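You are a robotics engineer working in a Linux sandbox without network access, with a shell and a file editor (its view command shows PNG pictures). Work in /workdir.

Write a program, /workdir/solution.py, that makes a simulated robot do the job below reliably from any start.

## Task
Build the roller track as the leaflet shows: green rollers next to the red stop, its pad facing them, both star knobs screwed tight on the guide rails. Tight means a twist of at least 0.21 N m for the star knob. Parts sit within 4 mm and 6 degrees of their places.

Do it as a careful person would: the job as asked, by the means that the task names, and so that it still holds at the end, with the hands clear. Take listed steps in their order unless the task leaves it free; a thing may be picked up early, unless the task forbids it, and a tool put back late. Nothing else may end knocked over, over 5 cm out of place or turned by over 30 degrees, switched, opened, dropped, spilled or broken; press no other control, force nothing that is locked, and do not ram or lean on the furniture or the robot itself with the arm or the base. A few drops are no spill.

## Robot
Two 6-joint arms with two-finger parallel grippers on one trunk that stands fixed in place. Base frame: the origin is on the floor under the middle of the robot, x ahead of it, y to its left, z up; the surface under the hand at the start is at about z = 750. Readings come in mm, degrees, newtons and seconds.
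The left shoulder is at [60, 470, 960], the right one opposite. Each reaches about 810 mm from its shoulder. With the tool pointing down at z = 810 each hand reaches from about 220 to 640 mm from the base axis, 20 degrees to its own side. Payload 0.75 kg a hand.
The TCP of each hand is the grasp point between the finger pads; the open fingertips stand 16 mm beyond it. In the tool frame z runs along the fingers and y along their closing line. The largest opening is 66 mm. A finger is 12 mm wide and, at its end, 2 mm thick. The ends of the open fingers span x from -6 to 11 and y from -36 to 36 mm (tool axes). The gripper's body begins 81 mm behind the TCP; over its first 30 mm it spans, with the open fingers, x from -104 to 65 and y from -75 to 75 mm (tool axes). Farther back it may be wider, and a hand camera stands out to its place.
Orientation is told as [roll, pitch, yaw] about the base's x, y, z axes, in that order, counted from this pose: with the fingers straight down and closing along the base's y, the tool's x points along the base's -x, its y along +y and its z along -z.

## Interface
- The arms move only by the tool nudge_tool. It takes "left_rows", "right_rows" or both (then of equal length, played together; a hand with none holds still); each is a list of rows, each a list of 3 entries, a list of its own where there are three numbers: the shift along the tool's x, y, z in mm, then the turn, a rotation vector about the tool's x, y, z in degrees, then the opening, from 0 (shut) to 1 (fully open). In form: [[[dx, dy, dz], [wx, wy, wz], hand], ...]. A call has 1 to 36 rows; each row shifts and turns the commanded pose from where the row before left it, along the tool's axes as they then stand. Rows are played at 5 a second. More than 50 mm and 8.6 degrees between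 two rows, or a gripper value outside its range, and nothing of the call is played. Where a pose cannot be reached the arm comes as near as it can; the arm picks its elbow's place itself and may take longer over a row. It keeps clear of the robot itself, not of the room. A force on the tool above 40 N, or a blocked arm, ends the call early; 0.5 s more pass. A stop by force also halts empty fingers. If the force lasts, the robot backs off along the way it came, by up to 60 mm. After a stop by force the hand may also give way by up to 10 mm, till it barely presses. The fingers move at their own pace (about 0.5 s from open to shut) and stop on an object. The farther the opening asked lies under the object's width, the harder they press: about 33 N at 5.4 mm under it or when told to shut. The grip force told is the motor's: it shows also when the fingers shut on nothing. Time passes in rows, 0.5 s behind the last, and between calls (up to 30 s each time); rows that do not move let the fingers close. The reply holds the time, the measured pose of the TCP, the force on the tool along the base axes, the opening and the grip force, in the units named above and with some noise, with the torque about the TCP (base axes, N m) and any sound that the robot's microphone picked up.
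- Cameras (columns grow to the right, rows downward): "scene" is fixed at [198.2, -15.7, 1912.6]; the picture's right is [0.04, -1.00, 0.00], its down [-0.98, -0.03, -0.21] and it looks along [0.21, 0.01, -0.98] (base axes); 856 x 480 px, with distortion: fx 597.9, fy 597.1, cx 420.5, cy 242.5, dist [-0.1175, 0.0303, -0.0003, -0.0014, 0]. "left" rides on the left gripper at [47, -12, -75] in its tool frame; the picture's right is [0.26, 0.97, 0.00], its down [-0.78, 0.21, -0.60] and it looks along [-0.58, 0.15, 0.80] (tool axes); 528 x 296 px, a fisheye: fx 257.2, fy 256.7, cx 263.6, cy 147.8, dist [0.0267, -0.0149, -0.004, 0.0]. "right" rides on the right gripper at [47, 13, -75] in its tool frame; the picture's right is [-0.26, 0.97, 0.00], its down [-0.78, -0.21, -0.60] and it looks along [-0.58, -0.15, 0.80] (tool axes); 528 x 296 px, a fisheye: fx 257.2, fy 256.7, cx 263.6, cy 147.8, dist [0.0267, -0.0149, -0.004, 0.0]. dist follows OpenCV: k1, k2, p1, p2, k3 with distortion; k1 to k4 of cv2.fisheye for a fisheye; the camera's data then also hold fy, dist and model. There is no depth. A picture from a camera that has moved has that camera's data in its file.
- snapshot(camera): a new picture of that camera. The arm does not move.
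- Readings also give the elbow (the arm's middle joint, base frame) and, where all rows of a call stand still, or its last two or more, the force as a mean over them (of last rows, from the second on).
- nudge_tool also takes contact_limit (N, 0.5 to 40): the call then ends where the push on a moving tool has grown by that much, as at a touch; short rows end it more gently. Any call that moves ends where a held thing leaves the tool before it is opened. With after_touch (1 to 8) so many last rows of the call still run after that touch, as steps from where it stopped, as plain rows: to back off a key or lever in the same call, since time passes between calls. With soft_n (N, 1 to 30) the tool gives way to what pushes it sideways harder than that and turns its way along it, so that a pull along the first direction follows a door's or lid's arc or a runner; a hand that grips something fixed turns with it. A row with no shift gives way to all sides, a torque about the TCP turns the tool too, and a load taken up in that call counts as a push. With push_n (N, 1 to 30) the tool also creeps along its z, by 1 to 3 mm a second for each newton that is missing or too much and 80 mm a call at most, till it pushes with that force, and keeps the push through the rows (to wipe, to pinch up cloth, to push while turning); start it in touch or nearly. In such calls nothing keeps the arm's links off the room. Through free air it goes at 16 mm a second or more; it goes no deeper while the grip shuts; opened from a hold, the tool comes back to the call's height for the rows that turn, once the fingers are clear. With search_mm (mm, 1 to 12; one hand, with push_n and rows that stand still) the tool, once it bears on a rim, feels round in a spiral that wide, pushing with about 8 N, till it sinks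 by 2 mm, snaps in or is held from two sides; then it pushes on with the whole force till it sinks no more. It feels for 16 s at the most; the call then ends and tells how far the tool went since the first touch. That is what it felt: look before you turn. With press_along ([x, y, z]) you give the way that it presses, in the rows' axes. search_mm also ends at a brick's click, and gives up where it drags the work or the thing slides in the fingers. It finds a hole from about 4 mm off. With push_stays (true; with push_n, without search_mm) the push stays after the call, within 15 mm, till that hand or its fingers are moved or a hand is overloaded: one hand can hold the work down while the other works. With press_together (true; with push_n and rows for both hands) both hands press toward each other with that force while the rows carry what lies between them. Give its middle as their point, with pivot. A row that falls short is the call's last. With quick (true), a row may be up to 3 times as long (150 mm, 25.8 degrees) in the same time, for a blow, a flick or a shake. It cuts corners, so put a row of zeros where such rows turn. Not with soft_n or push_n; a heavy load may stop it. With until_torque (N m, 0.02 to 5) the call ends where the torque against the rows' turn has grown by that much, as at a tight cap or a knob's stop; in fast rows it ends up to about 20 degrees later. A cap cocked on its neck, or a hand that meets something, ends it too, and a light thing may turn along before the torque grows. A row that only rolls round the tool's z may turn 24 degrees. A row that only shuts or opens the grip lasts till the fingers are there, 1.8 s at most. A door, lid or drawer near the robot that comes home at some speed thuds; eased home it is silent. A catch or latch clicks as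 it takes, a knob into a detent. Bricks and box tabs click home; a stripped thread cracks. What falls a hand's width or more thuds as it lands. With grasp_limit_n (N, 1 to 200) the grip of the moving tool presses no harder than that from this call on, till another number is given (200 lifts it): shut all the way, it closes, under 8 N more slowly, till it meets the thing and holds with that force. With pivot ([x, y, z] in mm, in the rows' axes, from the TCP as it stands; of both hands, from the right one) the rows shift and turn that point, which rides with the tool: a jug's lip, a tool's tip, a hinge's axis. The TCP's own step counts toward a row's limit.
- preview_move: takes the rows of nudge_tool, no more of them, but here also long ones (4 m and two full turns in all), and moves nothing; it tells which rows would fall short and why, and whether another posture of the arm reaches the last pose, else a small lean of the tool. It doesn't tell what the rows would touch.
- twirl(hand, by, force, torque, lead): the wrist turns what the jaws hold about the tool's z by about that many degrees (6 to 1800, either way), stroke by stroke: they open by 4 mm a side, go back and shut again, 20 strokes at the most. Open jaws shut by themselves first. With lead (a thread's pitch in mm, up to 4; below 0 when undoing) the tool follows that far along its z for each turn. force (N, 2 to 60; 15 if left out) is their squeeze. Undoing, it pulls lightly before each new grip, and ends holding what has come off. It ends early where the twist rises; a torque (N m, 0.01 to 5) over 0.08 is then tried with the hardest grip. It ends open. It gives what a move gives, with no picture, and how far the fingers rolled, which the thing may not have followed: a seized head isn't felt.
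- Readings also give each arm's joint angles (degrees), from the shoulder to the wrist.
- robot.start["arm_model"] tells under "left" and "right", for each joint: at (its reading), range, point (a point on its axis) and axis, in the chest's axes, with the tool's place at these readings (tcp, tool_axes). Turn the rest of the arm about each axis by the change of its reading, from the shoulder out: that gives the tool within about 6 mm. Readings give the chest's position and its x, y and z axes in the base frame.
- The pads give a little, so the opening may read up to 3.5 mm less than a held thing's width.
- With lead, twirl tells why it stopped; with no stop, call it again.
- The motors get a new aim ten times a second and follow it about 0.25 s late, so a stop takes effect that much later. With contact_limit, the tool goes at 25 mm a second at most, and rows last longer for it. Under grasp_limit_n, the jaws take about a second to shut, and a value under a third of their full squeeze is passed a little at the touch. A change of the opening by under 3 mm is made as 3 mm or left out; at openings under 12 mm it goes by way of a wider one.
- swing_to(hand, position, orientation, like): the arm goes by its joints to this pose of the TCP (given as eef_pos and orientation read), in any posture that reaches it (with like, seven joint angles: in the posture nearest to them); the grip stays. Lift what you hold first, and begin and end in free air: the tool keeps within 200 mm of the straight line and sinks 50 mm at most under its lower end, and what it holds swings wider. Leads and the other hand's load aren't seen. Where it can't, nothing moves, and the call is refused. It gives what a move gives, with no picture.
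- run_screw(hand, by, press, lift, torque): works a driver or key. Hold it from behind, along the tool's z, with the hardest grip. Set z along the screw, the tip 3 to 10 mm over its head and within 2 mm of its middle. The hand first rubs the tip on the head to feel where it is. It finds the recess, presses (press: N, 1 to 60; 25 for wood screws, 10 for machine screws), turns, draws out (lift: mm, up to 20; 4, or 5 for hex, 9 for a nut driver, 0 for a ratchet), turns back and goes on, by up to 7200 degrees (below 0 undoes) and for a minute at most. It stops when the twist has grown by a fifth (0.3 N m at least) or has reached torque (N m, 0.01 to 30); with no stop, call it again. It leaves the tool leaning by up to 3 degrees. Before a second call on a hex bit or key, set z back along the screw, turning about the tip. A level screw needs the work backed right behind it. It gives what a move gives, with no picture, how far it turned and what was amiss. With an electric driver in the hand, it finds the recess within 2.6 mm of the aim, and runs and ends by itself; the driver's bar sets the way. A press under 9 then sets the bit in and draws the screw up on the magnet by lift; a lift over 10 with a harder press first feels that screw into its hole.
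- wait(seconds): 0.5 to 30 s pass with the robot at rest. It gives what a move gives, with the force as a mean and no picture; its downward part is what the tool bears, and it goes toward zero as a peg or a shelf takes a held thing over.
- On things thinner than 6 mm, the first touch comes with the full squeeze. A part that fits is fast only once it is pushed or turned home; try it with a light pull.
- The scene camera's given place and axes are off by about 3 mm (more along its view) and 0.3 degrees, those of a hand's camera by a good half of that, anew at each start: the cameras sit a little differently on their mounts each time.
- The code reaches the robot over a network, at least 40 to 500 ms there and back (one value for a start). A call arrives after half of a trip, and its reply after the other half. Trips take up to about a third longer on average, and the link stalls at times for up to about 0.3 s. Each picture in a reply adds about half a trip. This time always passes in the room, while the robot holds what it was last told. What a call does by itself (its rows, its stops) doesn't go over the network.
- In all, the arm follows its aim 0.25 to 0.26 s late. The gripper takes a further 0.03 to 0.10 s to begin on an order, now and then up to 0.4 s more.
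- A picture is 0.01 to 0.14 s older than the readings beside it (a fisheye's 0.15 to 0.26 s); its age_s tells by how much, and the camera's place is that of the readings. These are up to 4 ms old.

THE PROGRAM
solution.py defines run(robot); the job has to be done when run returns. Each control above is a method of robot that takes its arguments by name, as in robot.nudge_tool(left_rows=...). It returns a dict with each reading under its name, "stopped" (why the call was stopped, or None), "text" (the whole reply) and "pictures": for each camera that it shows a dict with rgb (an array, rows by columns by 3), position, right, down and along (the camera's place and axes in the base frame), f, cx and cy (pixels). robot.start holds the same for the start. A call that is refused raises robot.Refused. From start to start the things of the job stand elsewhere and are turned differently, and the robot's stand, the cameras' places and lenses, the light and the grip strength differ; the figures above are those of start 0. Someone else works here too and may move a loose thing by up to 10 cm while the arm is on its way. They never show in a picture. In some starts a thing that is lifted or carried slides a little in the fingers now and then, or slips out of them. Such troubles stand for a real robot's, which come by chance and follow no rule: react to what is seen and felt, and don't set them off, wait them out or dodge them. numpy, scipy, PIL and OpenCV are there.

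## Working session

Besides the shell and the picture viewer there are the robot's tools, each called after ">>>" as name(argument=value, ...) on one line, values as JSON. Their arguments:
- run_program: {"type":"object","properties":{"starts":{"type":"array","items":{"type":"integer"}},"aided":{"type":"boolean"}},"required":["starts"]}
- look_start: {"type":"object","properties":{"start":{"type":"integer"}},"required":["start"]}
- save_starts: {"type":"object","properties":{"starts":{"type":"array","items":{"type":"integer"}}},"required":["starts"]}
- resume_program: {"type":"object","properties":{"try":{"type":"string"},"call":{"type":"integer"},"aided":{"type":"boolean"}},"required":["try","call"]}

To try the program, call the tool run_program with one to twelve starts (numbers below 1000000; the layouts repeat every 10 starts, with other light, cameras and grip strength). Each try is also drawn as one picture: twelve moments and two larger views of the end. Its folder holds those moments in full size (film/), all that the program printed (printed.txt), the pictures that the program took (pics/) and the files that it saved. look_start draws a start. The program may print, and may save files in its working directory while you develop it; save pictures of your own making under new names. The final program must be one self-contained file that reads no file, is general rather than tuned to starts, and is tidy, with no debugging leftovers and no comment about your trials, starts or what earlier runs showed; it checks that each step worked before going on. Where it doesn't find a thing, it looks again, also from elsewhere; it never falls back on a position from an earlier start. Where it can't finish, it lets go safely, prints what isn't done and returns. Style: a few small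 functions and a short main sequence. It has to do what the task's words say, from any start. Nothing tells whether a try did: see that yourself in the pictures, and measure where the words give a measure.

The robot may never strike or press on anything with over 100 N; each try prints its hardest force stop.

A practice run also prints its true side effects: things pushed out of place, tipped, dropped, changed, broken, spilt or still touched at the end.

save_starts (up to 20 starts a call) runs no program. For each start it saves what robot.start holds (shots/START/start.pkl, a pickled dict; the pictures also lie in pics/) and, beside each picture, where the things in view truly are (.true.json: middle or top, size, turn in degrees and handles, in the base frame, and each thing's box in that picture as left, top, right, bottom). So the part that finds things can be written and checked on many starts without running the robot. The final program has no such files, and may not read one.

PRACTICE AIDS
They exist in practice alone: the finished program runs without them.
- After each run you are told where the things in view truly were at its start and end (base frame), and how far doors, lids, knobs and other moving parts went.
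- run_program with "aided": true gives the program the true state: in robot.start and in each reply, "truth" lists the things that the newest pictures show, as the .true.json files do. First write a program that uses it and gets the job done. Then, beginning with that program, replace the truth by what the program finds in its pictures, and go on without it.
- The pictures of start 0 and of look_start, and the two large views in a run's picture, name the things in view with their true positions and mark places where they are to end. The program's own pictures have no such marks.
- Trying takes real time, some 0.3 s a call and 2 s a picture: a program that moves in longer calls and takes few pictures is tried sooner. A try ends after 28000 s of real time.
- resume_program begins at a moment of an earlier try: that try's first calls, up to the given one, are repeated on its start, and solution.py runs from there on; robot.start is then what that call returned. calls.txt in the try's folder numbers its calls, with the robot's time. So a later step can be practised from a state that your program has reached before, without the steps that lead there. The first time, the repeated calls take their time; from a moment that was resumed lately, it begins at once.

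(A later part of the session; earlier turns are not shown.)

```bash
cd /workdir; ls -la . src dev runs | head -120; wc -l src/*.py; cat src/a_geometry.py src/b_shapes.py src/c_parts.py
```

```text
.:
total 76
drwxr-xr-x  9 agent agent  4096 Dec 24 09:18 .
drwxr-xr-x 22 root  root   4096 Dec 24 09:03 ..
drwxr-xr-x  2 agent agent  4096 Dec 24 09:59 dev
drwxr-xr-x  2 agent agent  4096 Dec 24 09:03 pics
drwxr-xr-x 11 agent agent  4096 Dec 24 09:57 runs
drwxr-xr-x 22 agent agent  4096 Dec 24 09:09 shots
-rw-r--r--  1 agent agent 39853 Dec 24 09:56 solution.py
drwxr-xr-x  2 agent agent  4096 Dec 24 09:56 src
drwxr-xr-x  3 agent agent  4096 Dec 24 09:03 start0
drwxr-xr-x  2 agent agent  4096 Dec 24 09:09 v

dev:
total 412
drwxr-xr-x 2 agent agent   4096 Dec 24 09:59 .
drwxr-xr-x 9 agent agent   4096 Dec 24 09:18 ..
-rw-r--r-- 1 agent agent   2351 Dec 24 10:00 S.py
-rw-r--r-- 1 agent agent   2220 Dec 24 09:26 arm0.py
-rw-r--r-- 1 agent agent   2197 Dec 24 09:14 ba0.py
-rw-r--r-- 1 agent agent   3096 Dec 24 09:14 base0.py
-rw-r--r-- 1 agent agent 290067 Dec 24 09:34 cal.pkl
-rw-r--r-- 1 agent agent   1254 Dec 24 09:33 cal.py
-rw-r--r-- 1 agent agent   1968 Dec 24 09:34 cal2.py
-rw-r--r-- 1 agent agent    736 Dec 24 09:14 cam0.py
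-rw-r--r-- 1 agent agent   1094 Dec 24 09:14 cams3.pkl
-rw-r--r-- 1 agent agent    844 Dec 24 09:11 e1.py
-rw-r--r-- 1 agent agent    987 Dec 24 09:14 e2.py
-rw-r--r-- 1 agent agent   1230 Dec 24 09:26 e3.py
-rw-r--r-- 1 agent agent    712 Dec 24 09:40 e4.py
-rw-r--r-- 1 agent agent    259 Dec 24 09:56 e5.py
-rw-r--r-- 1 agent agent   1174 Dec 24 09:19 fing.py
-rw-r--r-- 1 agent agent   1599 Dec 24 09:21 fing2.py
-rw-r--r-- 1 agent agent   1478 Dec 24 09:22 frm.py
-rw-r--r-- 1 agent agent   1076 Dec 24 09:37 hand0.py
-rw-r--r-- 1 agent agent    555 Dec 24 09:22 hv.py
-rw-r--r-- 1 agent agent    553 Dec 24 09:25 jac.py
-rw-r--r-- 1 agent agent   1379 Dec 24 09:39 lag.py
-rw-r--r-- 1 agent agent    498 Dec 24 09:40 lag2.py
-rwxr-xr-x 1 agent agent     80 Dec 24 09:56 mk
-rw-r--r-- 1 agent agent    836 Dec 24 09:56 mock.py
-rw-r--r-- 1 agent agent   2642 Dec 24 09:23 prt.py
-rw-r--r-- 1 agent agent    741 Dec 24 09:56 rec.py
-rw-r--r-- 1 agent agent   2725 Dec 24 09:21 refine.py
-rw-r--r-- 1 agent agent   1223 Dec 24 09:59 sv.py
-rw-r--r-- 1 agent agent    350 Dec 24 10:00 t.py
-rw-r--r-- 1 agent agent    388 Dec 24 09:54 t2.py
-rw-r--r-- 1 agent agent   1620 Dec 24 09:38 util.py

runs:
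total 44
drwxr-xr-x 11 agent agent 4096 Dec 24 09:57 .
drwxr-xr-x  9 agent agent 4096 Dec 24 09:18 ..
drwxr-xr-x  3 agent agent 4096 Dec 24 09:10 002_start2
drwxr-xr-x  4 agent agent 4096 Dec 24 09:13 003_start0
drwxr-xr-x  4 agent agent 4096 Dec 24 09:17 004_start0
drwxr-xr-x  4 agent agent 4096 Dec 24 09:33 005_start0
drwxr-xr-x  4 agent agent 4096 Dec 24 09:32 005_start7
drwxr-xr-x  4 agent agent 4096 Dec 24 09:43 006_start0
drwxr-xr-x  4 agent agent 4096 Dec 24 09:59 007_start14
drwxr-xr-x  4 agent agent 4096 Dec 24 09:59 007_start2
drwxr-xr-x  4 agent agent 4096 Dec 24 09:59 007_start9

src:
total 64
drwxr-xr-x 2 agent agent 4096 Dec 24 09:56 .
drwxr-xr-x 9 agent agent 4096 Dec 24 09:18 ..
-rw-r--r-- 1 agent agent 1943 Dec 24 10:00 a_geometry.py
-rw-r--r-- 1 agent agent 3433 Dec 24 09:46 b_shapes.py
-rw-r--r-- 1 agent agent 3911 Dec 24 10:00 c_parts.py
-rw-r--r-- 1 agent agent 9409 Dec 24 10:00 d_vision.py
-rw-r--r-- 1 agent agent 1927 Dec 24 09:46 e_kinematics.py
-rw-r--r-- 1 agent agent 8641 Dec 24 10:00 f_arm.py
-rw-r--r-- 1 agent agent 3923 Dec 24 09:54 g_search.py
-rw-r--r-- 1 agent agent 3060 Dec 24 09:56 h_room.py
-rw-r--r-- 1 agent agent 6205 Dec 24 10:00 i_bench.py
   80 src/a_geometry.py
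   66 src/b_shapes.py
   67 src/c_parts.py
  185 src/d_vision.py
   42 src/e_kinematics.py
  176 src/f_arm.py
   76 src/g_search.py
   63 src/h_room.py
  117 src/i_bench.py
  872 total
"""Builds the roller track: steel rollers, green rollers, end stop, guide rails, star knobs.

Lengths are in mm and angles in degrees; poses are 4 x 4 matrices.
"""
import copy
import itertools

import cv2
import numpy as np
from numpy.lib.stride_tricks import sliding_window_view
from scipy.linalg import block_diag, eigh
from scipy.spatial import ConvexHull
from scipy.spatial.transform import Rotation

# ---------------------------------------------------------------- geometry

X, Y, Z = np.eye(3)
DOWN = np.diag([-1.0, 1.0, -1.0])
norm = np.linalg.norm


def unit(v):
    return np.asarray(v, float) / (norm(v, axis=-1, keepdims=True) + 1e-12)


def rot(vector):
    return cv2.Rodrigues(np.radians(np.asarray(vector, float)))[0]


def rotvec(R):
    return np.degrees(Rotation.from_matrix(R).as_rotvec())


def pose(p=(0, 0, 0), R=np.eye(3)):
    T = np.eye(4)
    T[:3, :3], T[:3, 3] = R, p
    return T


def turned(vector):
    return pose(R=rot(vector))


def inv(T):
    return pose(-T[:3, :3].T @ T[:3, 3], T[:3, :3].T)


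def apply(T, points):
    return np.asarray(points, float) @ T[:3, :3].T + T[:3, 3]


def moved(T, shift, turn=(0, 0, 0)):
    """T shifted along the outer axes and turned about its own origin."""
    return pose(T[:3, 3] + shift, rot(turn) @ T[:3, :3])


def difference(A, B):
    """The shift and turn with which moved() takes B to A."""
    return np.r_[A[:3, 3] - B[:3, 3], rotvec(A[:3, :3] @ B[:3, :3].T)]


def between(A, B, share):
    d = difference(B, A) * share
    return moved(A, d[:3], d[3:])


def angle(a, b):
    return np.degrees(np.arccos(np.clip(unit(a) @ unit(b), -1, 1)))


def heading(v):
    return np.degrees(np.arctan2(v[1], v[0]))


def doubt(shift, turn, axes=np.eye(3)):
    """The covariance of a pose, from its spread along and about the given axes."""
    spread = np.kron(np.eye(2), axes) * (np.r_[shift * np.ones(3), turn * np.ones(3)] + 1e-3)
    return spread @ spread.T


# ---------------------------------------------------------------- shapes

def box(xs, ys, zs):
    return np.array(list(itertools.product(xs, ys, zs)), float)


def lathe(profile, at=(0, 0), sides=20):
    """Corners of a round solid about z, from (radius, height) pairs."""
    a = np.arange(sides) * 2 * np.pi / sides
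    return np.vstack([np.c_[at[0] + r * np.cos(a), at[1] + r * np.sin(a), np.full(sides, z)] for r, z in profile])


class Shape:
    """A thing made of convex solids, each given as (colour, corners)."""

    def __init__(self, solids, step=1.0, spacing=3.0, creases=True):
        self.spacing, self.splits = spacing, []
        self.corners = np.vstack([corners for _, corners in solids])
        self.solids, self.radius = solids, norm(self.corners, axis=1).max()
        self.planes, edges, colours = [], [], []
        for colour, corners in solids:
            hull = ConvexHull(corners)
            self.planes.append(np.unique(hull.equations.round(5), axis=0))
            for face, others in enumerate(hull.neighbors):
                for k, other in enumerate(others):
                    m, n = hull.equations[[face, other], :3]
                    if other > face and m @ n < 0.9999:
                        a, b = corners[np.delete(hull.simplices[face], k)]
                        count = max(1, round(norm(b - a) / step))
                        edges += [(a + (b - a) * (i + 0.5) / count, (b - a) / count, m, n) for i in range(count)]
                        colours += [colour] * count
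            self.splits.append(len(colours))
        self.splits.pop()
        self.points, self.steps, self.side_a, self.side_b = np.transpose(edges, (1, 0, 2))
        self.colours = np.array(colours)
        self.sharp = creases & (np.sum(self.side_a * self.side_b, 1) < 0.85)
        self.rank = np.arange(len(colours)) * 0.618034 % 1
        self.exposed = self.distance(self.points + 0.8 * unit(self.side_a + self.side_b)) > 0.3
        for a, b in ((self.side_a, self.side_b), (self.side_b, self.side_a)):
            beyond = self.points + 0.7 * unit(b - a * np.sum(a * b, 1)[:, None]) - 0.3 * a
            self.exposed &= (self.distance(beyond) > -0.1) | (self.colours != "steel")

    def distance(self, points):
        """About how far points lie outside the shape."""
        return np.min([np.max(points @ p[:, :3].T + p[:, 3], axis=-1) for p in self.planes], axis=0)

    def hides(self, eye, points, grown=-0.3):
        """Which points the shape hides from the eye."""
        hidden = np.zeros(len(points), bool)
        for p in self.planes:
            slope = (points - eye) @ p[:, :3].T + 1e-9
            t = (grown - p[:, :3] @ eye - p[:, 3]) / slope
            enter, leave = np.where(slope < 0, t, 0).max(1), np.where(slope > 0, t, 1).min(1)
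            hidden |= np.maximum(enter, 0) < np.minimum(leave, 1)
        return hidden

    def edges(self, eye, spacing):
        """Edge samples seen from the eye, about spacing (radians) apart, and which of them are outline."""
        sight = self.points - eye
        a, b = np.sum(self.side_a * sight, 1) < 0, np.sum(self.side_b * sight, 1) < 0
        length = norm(np.cross(self.steps, sight), axis=1) / np.sum(sight ** 2, 1)
        seen = np.flatnonzero(((a != b) | (a & self.sharp)) & self.exposed & (self.rank < length / spacing))
        seen = seen[~self.hides(eye, self.points[seen])]
        return seen, (a != b)[seen]


def finger_shape(side):
    wedge = np.vstack([box((-1.15, 8.7), (0, 2), [16]), box([-26], (6.8, 25), [-53.4]), [18, 6.8, -43.4], [18.7, 23, -33.4]])
    root = pose([0, 0, -51.1], rot(3.2 * X))
    bulge = apply(root, lathe([(9, 7.5), (9, 26.3)], (18.85, 0), 28)[:, [0, 2, 1]])
    plate = apply(root, box((-10, 19.4), (7.5, 26.3), (-30, -5)))
    return Shape([("dark", c * [1, side, 1]) for c in (wedge, bulge, plate)], step=0.6, creases=False)


TABLE, BOARD_TOP = 750.0, 762.0
WALL_TOP, STUD_TOP = 50.0, 82.0
NOTCHES, STOP_SLOT = [-150, -98, -46, 6, 58, 110], 156
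STUD_X, PIN_X, RAIL_Y = -30, 120, 80


def frame_shape():
    solids = []
    cuts = [(-180, 0, 0)] + [(x, 6.3, 3.3) for x in NOTCHES] + [(STOP_SLOT, 9.5, 6.5), (180, 0, 0)]
    for s in (1, -1):
        ledge = (62.2 * s, 70 * s)
        solids.append(("blue", box((-180, 180), (70 * s, 98 * s), (0, WALL_TOP))))
        metal = [np.vstack([box((a + mouth_a, b - mouth_b), ledge, [WALL_TOP]),
                            box((a + gap_a, b - gap_b), ledge, (0, WALL_TOP - 3))])
                 for (a, mouth_a, gap_a), (b, mouth_b, gap_b) in zip(cuts, cuts[1:])]
        metal += [box((-170, 130), ledge, (0, 40)), box((130, 175), ledge, (0, 31))]
        metal += [lathe([(2.6, 49), (2.6, STUD_TOP)], (STUD_X, RAIL_Y * s), 12)]
        metal += [lathe([(2.9, 49), (2.9, 62), (1.5, 66)], (x, RAIL_Y * s), 12) for x in (-PIN_X, PIN_X)]
        solids += [("steel", corners) for corners in metal]
    return Shape(solids + [("steel", box((-180, 180), (-62.2, 62.2), (0, 7.5)))], step=1.5)


def roller_shape(colour):
    solids = [(colour, lathe([(15, -58), (15, 58)], sides=32)), ("steel", lathe([(2.5, -68), (2.5, 68)], sides=12))]
    solids += [("dark", lathe([(15, 58 * s), (15, 60 * s)], sides=32)) for s in (1, -1)]
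    return Shape([(c, corners[:, [2, 0, 1]]) for c, corners in solids])


def knob_shape():
    solids = [lathe([(8.6, -13), (8.6, 2)]), lathe([(13.4, 0.5), (13.4, 11.5), (6, 13)])]
    solids += [lathe([(3.7, 0), (4.8, 1.2), (4.8, 10.6), (3.7, 11.8)], 11.8 * rot(60 * k * Z)[:2, 0], 12) for k in range(6)]
    return Shape([("dark", corners) for corners in solids], step=0.7, spacing=2, creases=False)


def fittings_shape():
    """What stands on the board besides the parts, and the room behind it where the leaflet leans."""
    solids = [np.vstack([box((190, 400), (-360, 360), [-12]), box((280, 400), (-360, 360), [260])])]
    return Shape([("wood", corners) for corners in solids], step=50)


HAND_BODY = [((-26, 26), (-75, 75), (-112, -81)), ((-104, -26), (-25, 25), (-135, -81)),
             ((26, 65), (-24, 24), (-100, -72)), ((-34, 34), (-40, 40), (-240, -112))]
SHAPES = {
    "board": Shape([("wood", box((-180, 180), (-450, 450), (-12, 0)))], step=2, spacing=5),
    "fittings": fittings_shape(), "frame": frame_shape(), "steel": roller_shape("steel"), "green": roller_shape("green"), "knob": knob_shape(),
    "stop": Shape([("red", box((-68, 68), (-6, 6), (-30, 30))), ("dark", box((-49.5, 49.5), (5, 13.7), (2, 26)))]),
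    "rail": Shape([("yellow", box((-140, 140), (-15, 15), (-10, 10)))]
                  + [("dark", lathe([(3.5, -10.05), (3.5, 10.05)], (x, 0))) for x in (-PIN_X, STUD_X, PIN_X)]),
    "finger+": finger_shape(1), "finger-": finger_shape(-1),
    "hand": Shape([("dark", box(*sides)) for sides in HAND_BODY], step=10),
    "link": Shape([("dark", lathe([(34, -30), (34, 320)], sides=8))], step=20),
}
COUNTS = {"rail": 2, "stop": 1, "green": 2, "knob": 2, "steel": 4}
# The ways in which a part can lie: its turn, the height of its middle, and the turn about z after which it looks the same.
RESTS = {"steel": [(0 * X, 15, 180)], "green": [(0 * X, 15, 180)], "rail": [(0 * X, 10, 360), (90 * X, 15, 360)],
         "stop": [(0 * X, 30, 360), (90 * X, 6, 360), (-90 * X, 13.7, 360), (180 * X, 30, 360)],
         "knob": [(0 * X, 13, 60), (90 * X, 15, 360), (180 * X, 13, 60)]}
```

```bash
cd /workdir; cat src/d_vision.py src/e_kinematics.py
```

```text
# ---------------------------------------------------------------- pictures

# Weights on log(rgb) that rise when a thing of that colour is entered.
TINTS = {"blue": (-1, 0, 1), "yellow": (0.5, 0.5, -1), "red": (1, -1, 0), "green": (-0.5, 1, -0.5),
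         "dark": (-0.2, -0.2, -0.2), "wood": (1, 0, -1), "steel": (0, 0, 0)}
LEAST_TINT = {"blue": 0.15, "yellow": 0.15, "red": 0.4, "green": 0.3, "wood": 0.05}


class Thing:
    """A shape at a pose, with the doubt about that pose and how well the last pictures bore it out."""

    def __init__(self, kind, T, unsure=doubt(0, 0)):
        self.kind, self.shape, self.T, self.doubt = kind, SHAPES[kind], T, unsure
        self.support = self.samples = 0


class View:
    """A picture; its camera sits at mount on a carrier whose pose is T (an arm's joints read q)."""

    def __init__(self, picture, T, mount=np.eye(4), unsure=doubt(0, 0), q=None):
        self.lens, self.T, self.mount, self.doubt, self.q = picture, T, mount, unsure, q
        self.rgb = cv2.GaussianBlur(picture["rgb"].astype(np.float32), (0, 0), 0.7)
        self.free = np.zeros(self.rgb.shape[:2], np.uint8)
        self.free[2:-2, 2:-2] = 1
        if picture["model"] == "fisheye":
            rows, columns = np.indices(self.free.shape)
            self.free[np.hypot(columns - picture["cx"], rows - picture["cy"]) > 1.07 * picture["f"]] = 0

    @property
    def camera(self):
        return self.T @ self.mount

    @property
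    def eye(self):
        return self.camera[:3, 3]

    def project(self, points):
        x, y, z = np.moveaxis(apply(inv(self.camera), points), -1, 0)
        k = self.lens["dist"]
        if self.lens["model"] == "fisheye":
            r = np.hypot(x, y) + 1e-9
            t = np.minimum(np.arctan2(r, z), 1.5)
            s = t * np.polyval([k[3], k[2], k[1], k[0], 1], t * t) / r
            a, b = x * s, y * s
        else:
            z = np.maximum(z, 0.6 * np.hypot(x, y))
            x, y = x / z, y / z
            r2 = x * x + y * y
            s = np.polyval([k[4], k[1], k[0], 1], r2)
            a = x * s + 2 * k[2] * x * y + k[3] * (r2 + 2 * x * x)
            b = y * s + 2 * k[3] * x * y + k[2] * (r2 + 2 * y * y)
        return np.stack([a * self.lens["f"] + self.lens["cx"], b * self.lens["fy"] + self.lens["cy"]], -1)

    def rays(self, pixels):
        c = self.lens
        K = np.array([[c["f"], 0, c["cx"]], [0, c["fy"], c["cy"]], [0, 0, 1]])
        undo = cv2.fisheye.undistortPoints if c["model"] == "fisheye" else cv2.undistortPoints
        flat = undo(np.array(pixels, float).reshape(-1, 1, 2), K, np.array(c["dist"], float)).reshape(-1, 2)
        return unit(np.c_[flat, np.ones(len(flat))]) @ self.camera[:3, :3].T

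    def on_level(self, pixels, z):
        rays = self.rays(pixels)
        return self.eye + rays * (z - self.eye[2]) / np.minimum(rays[:, 2:], -1e-3)

    def silhouette(self, shape, T, grown=0):
        mask = np.zeros(self.free.shape, np.uint8)
        for points in np.split(apply(T, shape.points), shape.splits):
            points = points[unit(points - self.eye) @ self.camera[:3, 2] > 0.3]
            if len(points):
                cv2.fillConvexPoly(mask, cv2.convexHull((self.project(points) * 8).astype(np.int32)), 1, shift=3)
        return cv2.dilate(mask, np.ones((2 * grown + 1,) * 2, np.uint8)) > 0

    def cover(self, shape, T, grown=3):
        self.free[self.silhouette(shape, T, grown)] = 0


def camera_pose(picture):
    u, _, v = np.linalg.svd(np.array([picture["right"], picture["down"], picture["along"]]).T)
    return pose(picture["position"], u @ v)


def sample(image, pixels):
    """Image values at pixels (any leading shape); 0 outside."""
    flat = pixels.reshape(-1, 2).astype(np.float32)
    grid = np.pad(flat, ((0, 512 - len(flat) % 512), (0, 0))).reshape(-1, 512, 2)
    values = cv2.remap(image, grid, None, cv2.INTER_LINEAR)
    return values.reshape((-1,) + image.shape[2:])[:len(flat)].reshape(pixels.shape[:-1] + image.shape[2:])


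def may_hide(eye, front, back):
    a, b = front.T[:3, 3] - eye, back.T[:3, 3] - eye
    return np.radians(angle(a, b)) < front.shape.radius / norm(a) + back.shape.radius / norm(b)


def edge_samples(view, shape, T):
    """The edge samples that face a view: their numbers, which are outline, their pixels, and the way out across each."""
    seen, outline = shape.edges(apply(inv(T), view.eye), shape.spacing / view.lens["f"])
    nudges = np.stack([0 * shape.steps[seen], shape.steps[seen], shape.side_a[seen] + shape.side_b[seen]])
    pixels, ahead, outside = view.project(apply(T, shape.points[seen] + 0.1 * nudges))
    across = unit(ahead - pixels)[:, ::-1] * [1, -1]
    return seen, outline, pixels, across * np.where(np.sum(across * (outside - pixels), 1) < 0, -1, 1)[:, None]


class Matches:
    """The picture's edges that lie within reach pixels across each visible edge sample of a thing."""

    def __init__(self, view, thing, others, reach):
        seen, outline, pixels, across = edge_samples(view, thing.shape, thing.T)
        keep = sample(view.free, pixels) > 0
        for other in others:
            if other is not thing and keep.any() and may_hide(view.eye, other, thing):
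                points = apply(inv(other.T) @ thing.T, thing.shape.points[seen[keep]])
                keep[keep] = ~other.shape.hides(apply(inv(other.T), view.eye), points, -1)
        self.view, self.thing = view, thing
        self.points, self.pixels, self.across = thing.shape.points[seen[keep]], pixels[keep], across[keep]
        tint = np.array([TINTS[c] for c in thing.shape.colours[seen[keep]]]).reshape(-1, 3) * outline[keep, None]
        self.offsets, self.strengths = self.peaks(self.across[:, ::-1] * [1, -1], tint, int(reach) + 3)

    def peaks(self, along, tint, half):
        steps = np.arange(-half, half + 1.0)
        line = self.pixels[:, None] + steps[:, None] * self.across[:, None]
        rgb = sum(sample(self.view.rgb, line + k * along[:, None]) for k in (-1, 0, 1)) / 3
        slope = norm(rgb[:, 2:] - rgb[:, :-2], axis=2)
        before, here, after = slope[:, :-2], slope[:, 1:-1], slope[:, 2:]
        shade = np.einsum("nsc,nc->ns", np.log(rgb + 12), tint)
        entering = np.clip(0.1 + (shade[:, :-4] - shade[:, 4:]) / 0.12, 0, 1)
        strength = here ** 2 / (here ** 2 + 14 ** 2) * np.where(tint.any(1)[:, None], entering, 0.7)
        strength *= (here >= before) & (here > after) & (sample(self.view.free, line[:, 2:-2]) > 0)
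        offset = steps[2:-2] + np.clip(0.5 * (after - before) / np.maximum(2 * here - before - after, 1e-6), -1, 1)
        best = np.argsort(-strength, axis=1)[:, :4]
        return np.take_along_axis(offset, best, 1), np.take_along_axis(strength, best, 1) ** 2

    def pull(self, blur):
        """Each sample's place, its pixel gradient in space, its way to the picture's edge, and a weight."""
        points = apply(self.thing.T, self.points)
        pixels = self.view.project(points[:, None] + 0.01 * np.eye(4, 3, -1))
        here = np.einsum("nkc,nc->nk", pixels - self.pixels[:, None], self.across)
        gaps = self.offsets - here[:, :1]
        shares = self.strengths * np.exp(-0.5 * (gaps / blur) ** 2)
        total = shares.sum(1) + 1e-9
        return points, (here[:, 1:] - here[:, :1]) * 100, (shares * gaps).sum(1) / total, total / (total + 0.15)


def fit(views, things, reach=8.0, blockers=()):
    """Moves views and things, each within its doubt, until the things' edges lie on the pictures' edges."""
    bodies = list(views) + list(things)
    priors = [b.T for b in bodies]
    while True:
        matches = [Matches(v, t, list(things) + list(blockers), reach) for v in views for t in things]
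        for blur in np.array([0.5, 0.42, 0.35, 0.3]) * max(reach, 2.6):
            covariance = fit_step(bodies, priors, [m for m in matches if len(m.points)], blur)
        if reach < 2.6:
            break
        reach *= 0.55
    for i, body in enumerate(bodies):
        body.doubt = covariance[6 * i:6 * i + 6, 6 * i:6 * i + 6]
    for thing in things:
        _, gradients, _, weights = (np.concatenate(x) for x in zip(*[m.pull(1.0) for m in matches if m.thing is thing]))
        thing.samples, thing.support = len(weights), support(unit(gradients), weights / 0.85)


def support(ways, weights):
    """The share of edge samples that found an edge: of all, and of those that face the worst way."""
    overall = weights.sum() / (len(weights) + 3)
    worst = eigh(ways.T * weights @ ways + overall * np.eye(3), ways.T @ ways + np.eye(3), eigvals_only=True)[0]
    return np.sqrt(overall * max(worst, 0))


def fit_step(bodies, priors, matches, blur):
    H = block_diag(*[np.linalg.inv(b.doubt) for b in bodies])
    g = H @ np.concatenate([difference(prior, b.T) for b, prior in zip(bodies, priors)])
    for m in matches:
        points, gradient, gap, weight = m.pull(blur)
        J = np.zeros((len(points), len(g)))
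        for body, sign in ((m.thing, 1), (m.view, -1)):
            i = 6 * bodies.index(body)
            J[:, i:i + 6] = sign * np.c_[gradient, np.radians(np.cross(points - body.T[:3, 3], gradient))]
        H += J.T * weight @ J / max(blur, 2.0) ** 2
        g += J.T @ (weight * gap) / max(blur, 2.0) ** 2
    covariance = np.linalg.inv(H)
    for body, step in zip(bodies, (covariance @ g).reshape(-1, 6)):
        body.T = moved(body.T, step[:3], step[3:])
    return covariance


# ---------------------------------------------------------------- kinematics

UPPER_ARM, UPPER_BEND, FOREARM, HAND_LENGTH = 305.94, 11.31, 300.0, 200.0
JOINT_LOW = np.array([-175, -104, 11.5, -175, -105, -175])
JOINT_HIGH = np.array([175, 70, 178, 175, 126, 175])
STRAIGHT_ELBOW = 30.0


def about(axis, angles):
    return Rotation.from_euler(axis, np.reshape(angles, (-1, 1)), degrees=True).as_matrix().reshape(np.shape(angles) + (3, 3))


def joint_frames(shoulder, q):
    """A point and the axis of each joint, and the tool's pose."""
    base = rot(q[0] * Z)
    fore = base @ rot((q[1] + q[2]) * Y)
    rolled = fore @ rot(q[3] * Z)
    tool = rolled @ rot(q[4] * Y) @ rot(q[5] * Z)
    elbow = shoulder + UPPER_ARM * (base @ rot((q[1] + UPPER_BEND) * Y))[:, 2]
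    wrist = elbow + FOREARM * fore[:, 2]
    return (np.array([shoulder, shoulder, elbow, wrist, wrist, wrist]),
            np.array([Z, base[:, 1], base[:, 1], fore[:, 2], rolled[:, 1], tool[:, 2]]),
            pose(wrist + HAND_LENGTH * tool[:, 2], tool))


def forward(shoulder, q):
    return joint_frames(shoulder, q)[2]


def inverse(shoulder, T):
    """Joint angles for tool poses (any leading shape); out of reach the elbow comes out straight."""
    wrist = T[..., :3, 3] - HAND_LENGTH * T[..., :3, 2] - shoulder
    d = norm(wrist, axis=-1)
    turn, dip = np.degrees(np.arctan2(wrist[..., 1], wrist[..., 0])), np.degrees(np.arccos(wrist[..., 2] / d))
    a, b = (np.degrees(np.arccos(np.clip((near ** 2 + d * d - far ** 2) / (2 * near * d), -1, 1)))
            for near, far in ((UPPER_ARM, FOREARM), (FOREARM, UPPER_ARM)))
    M = about("y", -dip - b) @ about("z", -turn) @ T[..., :3, :3]
    hand = np.degrees([np.arctan2(M[..., 1, 2], M[..., 0, 2]), np.arccos(np.clip(M[..., 2, 2], -1, 1)),
                       np.arctan2(M[..., 2, 1], -M[..., 2, 0])])
    return np.stack([turn, dip - a - UPPER_BEND, a + b + UPPER_BEND, *hand], -1)
```

```bash
cd /workdir; cat src/f_arm.py src/g_search.py
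```

```text
# ---------------------------------------------------------------- arms

WIDE_OPEN = 66.0
SAFE_HEIGHT = 875.0
# How far an arm may be off: joint zeros, then shift and turn of its base, of its tool, and of the tool at one spot.
ARM_DOUBT = block_diag(np.diag([1.2, 1.2, 1.2, 2.5, 2.5, 2.5]) ** 2, doubt(7, 0.4), doubt(1, 0.3), doubt(0.6, 0.15))
SOFTNESS = np.array([0.3, 0.35, 0.28, 1.5, 0.55, 2.0])  # degrees per N m


class Snag(Exception):
    """A step did not go as it should."""


def lag(q, way):
    """How far the command must lead joints that last moved that way (-1 to 1), for their friction and sag."""
    stretch = UPPER_ARM * np.sin(np.radians(q[1] + UPPER_BEND)) + FOREARM * np.sin(np.radians(q[1] + q[2])) - 250
    return way * np.array([0.1, 0.52 + 0.001 * stretch, 0.38, 0.17, 0.16, 0.15]) - [0, 0.0025 * stretch, 0, 0, 0, 0]


def error_poses(errors):
    base, tool, spot = (pose(e[:3], rot(e[3:])) for e in errors[6:].reshape(3, 6))
    return base, tool @ spot


class Arm:
    """One arm. Its poses are true ones: what its camera sees teaches it how far its readings are off."""

    def __init__(self, robot, hand):
        self.robot, self.hand, self.other = robot, hand, None
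        self.side = 1 if hand == "left" else -1
        self.shoulder = np.array([60, 470 * self.side, 960.0])
        self.errors, self.doubt = np.zeros(len(ARM_DOUBT)), ARM_DOUBT.copy()
        self.grip, self.load = WIDE_OPEN, None
        self.note(robot.start)
        self.aim = self.q
        self.mount = self.camera_mount(robot.start["pictures"][hand])

    def note(self, reply):
        R = Rotation.from_euler("xyz", reply[self.hand + "_orientation"], degrees=True).as_matrix() @ DOWN
        self.q = inverse(self.shoulder, pose(reply[self.hand + "_eef_pos"], R))
        self.opening = reply[self.hand + "_opening"]

    def fingers(self, T=np.eye(4)):
        return [Thing(kind, T @ pose(s * self.opening / 2 * Y)) for kind, s in (("finger+", 1), ("finger-", -1))]

    def camera_mount(self, picture):
        """The camera's pose on the tool, from where it sees the fingers."""
        told = inv(forward(self.shoulder, self.q)) @ camera_pose(picture)
        view = View(picture, told, unsure=doubt(2, 0.05))
        fit([view], self.fingers(), 24)
        return view.T

    def tool_at(self, q, errors):
        base, tool = error_poses(errors)
        return base @ forward(self.shoulder, q + errors[:6]) @ tool

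    @property
    def T(self):
        return self.tool_at(self.q, self.errors)

    def joints(self, T):
        base, tool = error_poses(self.errors)
        return inverse(self.shoulder, inv(base) @ T @ inv(tool)) - self.errors[:6]

    def slopes(self, q):
        """How the tool's pose changes with each of the arm's errors."""
        T = self.tool_at(q, self.errors)
        return np.transpose([difference(self.tool_at(q, self.errors + d), T) * 100 for d in np.eye(len(self.errors)) / 100])

    def forget_spot(self):
        self.errors[-6:] = self.doubt[-6:] = self.doubt[:, -6:] = 0
        self.doubt[-6:, -6:] = ARM_DOUBT[-6:, -6:]

    def learn(self, view, things, reach=10.0):
        """Fits a view from this hand and the things in it, and takes over the tool pose that comes out."""
        J = self.slopes(view.q)
        view.T, view.doubt = self.tool_at(view.q, self.errors), J @ self.doubt @ J.T
        expected = view.doubt
        fit([view], things, np.clip(2 * np.sqrt(np.diag(expected) @ [1, 1, 1, 20, 20, 20]), reach, 40))
        gain = self.doubt @ J.T @ np.linalg.inv(expected)
        self.doubt = self.doubt - gain @ (expected - view.doubt) @ gain.T
        self.doubt[-6:, -6:] += ARM_DOUBT[-6:, -6:] / 4
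        for _ in range(2):
            self.errors = self.errors + gain @ difference(view.T, self.tool_at(view.q, self.errors))

    def outline(self, q):
        """The things that this arm is made of, for telling what it hides."""
        points, T = joint_frames(self.shoulder, q + self.errors[:6])[0], self.tool_at(q, self.errors)
        links = [pose(a, rot(heading(b - a) * Z) @ rot(angle(b - a, Z) * Y)) for a, b in (points[1:3], points[2:4])]
        return self.fingers(T) + [Thing("hand", T)] + [Thing("link", link) for link in links]

    def rows(self, joints, force=(0, 0, 0)):
        """Rows that lead through these joint readings, ending with a force on whatever stops the tool there."""
        way = np.clip((self.aim - self.q - lag(self.q, 0)) / (lag(self.q, 1) - lag(self.q, 0)), -1, 1)
        aims = [self.aim]
        for before, q in zip([self.q, *joints], joints):
            way = np.clip(way + (q - before) / 0.05, -1, 1)
            self.lead = lag(q, way)
            aims.append(q + self.lead)
        points, axes, T = joint_frames(self.shoulder, joints[-1])
        give = SOFTNESS * np.sum(axes * np.cross(T[:3, 3] - points, force), 1) / 1000
        aims += [aims[-1] + give * share for share in (0.5, 1) if give.any()]
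        self.aim = aims[-1]
        poses = [forward(self.shoulder, q) for q in aims]
        steps = [inv(A) @ B for A, B in zip(poses, poses[1:])]
        return [[S[:3, 3].tolist(), rotvec(S[:3, :3]).tolist(), self.grip / WIDE_OPEN] for S in steps] + self.still()

    def still(self, count=1):
        return [[[0, 0, 0], [0, 0, 0], self.grip / WIDE_OPEN]] * count

    def call(self, control, **arguments):
        reply = getattr(self.robot, control)(**arguments)
        self.note(reply)
        self.other.note(reply)
        return reply

    def play(self, rows, **options):
        for first in range(0, len(rows), 36):
            reply = self.call("nudge_tool", **{self.hand + "_rows": rows[first:first + 36]}, **options)
            trouble = reply["stopped"] or next((key for key in reply if "out of reach" in key), None)
            if trouble:
                self.aim = self.q
                raise Snag(trouble)

    def follow(self, joints, pace, force=None):
        """Goes through the joint readings at pace mm a row; with a force it expects to end in touch."""
        joints = np.array([self.q, *joints])
        poses = [forward(self.shoulder, q) for q in joints]
        steps = [difference(B, A) for A, B in zip(poses, poses[1:])]
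        time = np.cumsum([0] + [max(norm(d[:3]) / pace, norm(d[3:]) / 7, 1e-6) for d in steps])
        ticks = np.linspace(0, time[-1], int(time[-1]) + 2)[1:]
        joints = np.transpose([np.interp(ticks, time, column) for column in joints.T])
        self.play(self.rows(joints, np.zeros(3) if force is None else force))
        if force is None:
            self.aim = self.q + self.lead

    def line(self, T, pace=10, force=None):
        here = self.T
        self.follow([self.joints(between(here, T, share)) for share in np.linspace(0.2, 1, 5)], pace, force)

    def settle(self, T, within=0.8, tries=4):
        """Goes straight to a pose and corrects what the soft joints leave over."""
        for _ in range(tries):
            self.line(T)
            if norm(difference(T, self.T) * [1, 1, 0.5, 0.3, 0.3, 1]) < within:
                break

    def lifted(self, T):
        """A pose raised until the hand and its load clear all on the table, and drawn in if that is too far to reach."""
        points = [SHAPES["hand"].corners, box((-6, 11), (-36, 36), [16])]
        points += [apply(self.load.T, self.load.shape.corners)] if self.load else []
        T = moved(T, max(0, SAFE_HEIGHT - apply(T, np.vstack(points))[:, 2].min()) * Z)
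        while self.joints(T)[2] < STRAIGHT_ELBOW:
            T = moved(T, 2 * unit((self.shoulder - apply(T, -HAND_LENGTH * Z)) * [1, 1, 0]))
        return T

    def travel(self, T):
        """Goes up, across and down to a pose; the wrist crosses in a straight line."""
        ends = [self.lifted(self.T), self.lifted(T)]
        qa, qb = (self.joints(E) for E in ends)
        wa, wb = (apply(forward(self.shoulder, q), -HAND_LENGTH * Z) for q in (qa, qb))
        poses = [between(self.T, ends[0], share) for share in (0.25, 0.5, 0.75)]
        for share in np.linspace(0, 1, 25):
            q = qa + share * (qb - qa)
            upper = inverse(self.shoulder, pose(wa + share * (wb - wa) + HAND_LENGTH * Z))[:3]
            q[4] = np.clip(q[4] + q[1:3].sum() - upper[1:].sum(), min(qa[4], qb[4]), JOINT_HIGH[4] - 3)
            poses.append(self.lifted(self.tool_at(np.r_[upper, q[3:]], self.errors)))
        poses += [between(ends[1], T, share) for share in (0.25, 0.5, 0.75, 1)]
        self.follow(self.joints(np.array(poses)), 36)
        self.forget_spot()

        self.grip = float(min(opening, WIDE_OPEN))
        self.play(self.still())


# ---------------------------------------------------------------- finding things

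MARGIN = 120


def spins(step, end=360):
    return [turned(a * Z) for a in range(0, end, step)]


def outline_maps(view, colour):
    """For 16 outward directions, how much each pixel looks like the outline of a thing of that colour."""
    image = view.rgb / 130 if colour == "steel" else np.log(view.rgb + 12) @ np.float32(TINTS[colour])
    tinted = cv2.dilate(image, np.ones((7, 7))) > LEAST_TINT.get(colour, -np.inf)
    dx, dy = (cv2.Sobel(image, -1, *order) * 2 * tinted for order in ((1, 0), (0, 1)))
    maps = []
    for c, s in (rot(22.5 * k * Z)[:2, 0].tolist() for k in range(16)):
        across, along = -dx * c - dy * s, abs(dx * s - dy * c)
        if colour == "steel":
            across, along = norm(across, axis=2), norm(along, axis=2)
        maps.append(np.where(view.free > 0, np.clip(across - 1.5 * along - 0.1, 0, 1), 0.3).astype(np.float32))
    return maps


def slide(view, maps, kind, T, span):
    """Slides a thing's outline by up to span mm over the picture: the scores and poses where it fits best."""
    seen, outline, pixels, across = edge_samples(view, SHAPES[kind], T)
    outline &= SHAPES[kind].colours[seen] == SHAPES[kind].colours[0]
    some = np.flatnonzero(outline)[::outline.sum() // 90 + 1]
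    span = int(min(span * view.lens["f"] / norm(T[:3, 3] - view.eye), MARGIN / 2))
    column, row = np.clip(pixels[some].round() + MARGIN - span, 0, np.subtract(maps.shape[:0:-1], 2 * span + 1)).astype(int).T
    way = np.round(heading(across[some].T) / 22.5).astype(int) % 16
    scores = sliding_window_view(maps, (2 * span + 1,) * 2, (1, 2))[way, row, column].mean(0)
    peaks = np.argwhere((scores == cv2.dilate(scores, np.ones((11, 11)))) & (scores > 0.4))
    centre = view.project(T[:3, 3]) - span
    return [(scores[r, c], pose(view.on_level(centre + (c, r), T[2, 3])[0], T[:3, :3])) for r, c in peaks]


def sightings(view, kind, poses, span):
    """Scores and poses, within span mm of the given ones, where the picture may show such a thing; the best first."""
    maps = outline_maps(view, SHAPES[kind].colours[0])
    poses = [T for T in poses if angle(T[:3, 3] - view.eye, view.camera[:3, 2]) < 55]
    for spread, span in ((8, span), (4, 14)):
        spread_out = [cv2.blur(cv2.dilate(m, np.ones((spread, spread))), (4, 4), anchor=(1, 1)) for m in maps]
        padded = np.pad(spread_out, ((0, 0), (MARGIN, MARGIN), (MARGIN, MARGIN)), constant_values=0.3)
        hits = distinct([hit for T in poses for hit in slide(view, padded, kind, T, span)], 150)
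        poses = [T for _, T in hits]
    return hits


def distinct(hits, count, shift=14, turn=1):
    """The best hits, leaving out those that lie close to a better one."""
    kept, poses = [], np.zeros((0, 4, 4))
    for score, T in sorted(hits, key=lambda hit: -hit[0]):
        close = (norm((poses - T)[:, :3, 3], axis=1) < shift) & (abs(poses - T)[:, :3, :3].max((1, 2)) < np.radians(turn))
        if len(kept) < count and not close.any():
            kept.append((score, T))
            poses = np.r_[poses, [T]]
    return kept


def best_fit(views, kind, poses, unsure, reach, blockers=()):
    """The one of these poses that the views bear out best once it is fitted."""
    trials = [Thing(kind, T, unsure) for T in poses]
    for trial in trials:
        fit([copy.copy(view) for view in views], [trial], reach, blockers)
    return max(trials, key=lambda trial: trial.support, default=Thing(kind, None))


def find_large(view, kind, near, turns):
    """The board or the frame, standing level somewhere near a point."""
    level = doubt((20, 20, 0), (0, 0, 5))
    tiles = [pose(np.add(near, (x, y, 0))) for x in (-70, 70) for y in (-70, 70)]
    hits = distinct(sightings(view, kind, [T @ R for T in tiles for R in turns], 80), 4, turn=8)
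    return best_fit([view], kind, [T for _, T in hits], level, 10)
```

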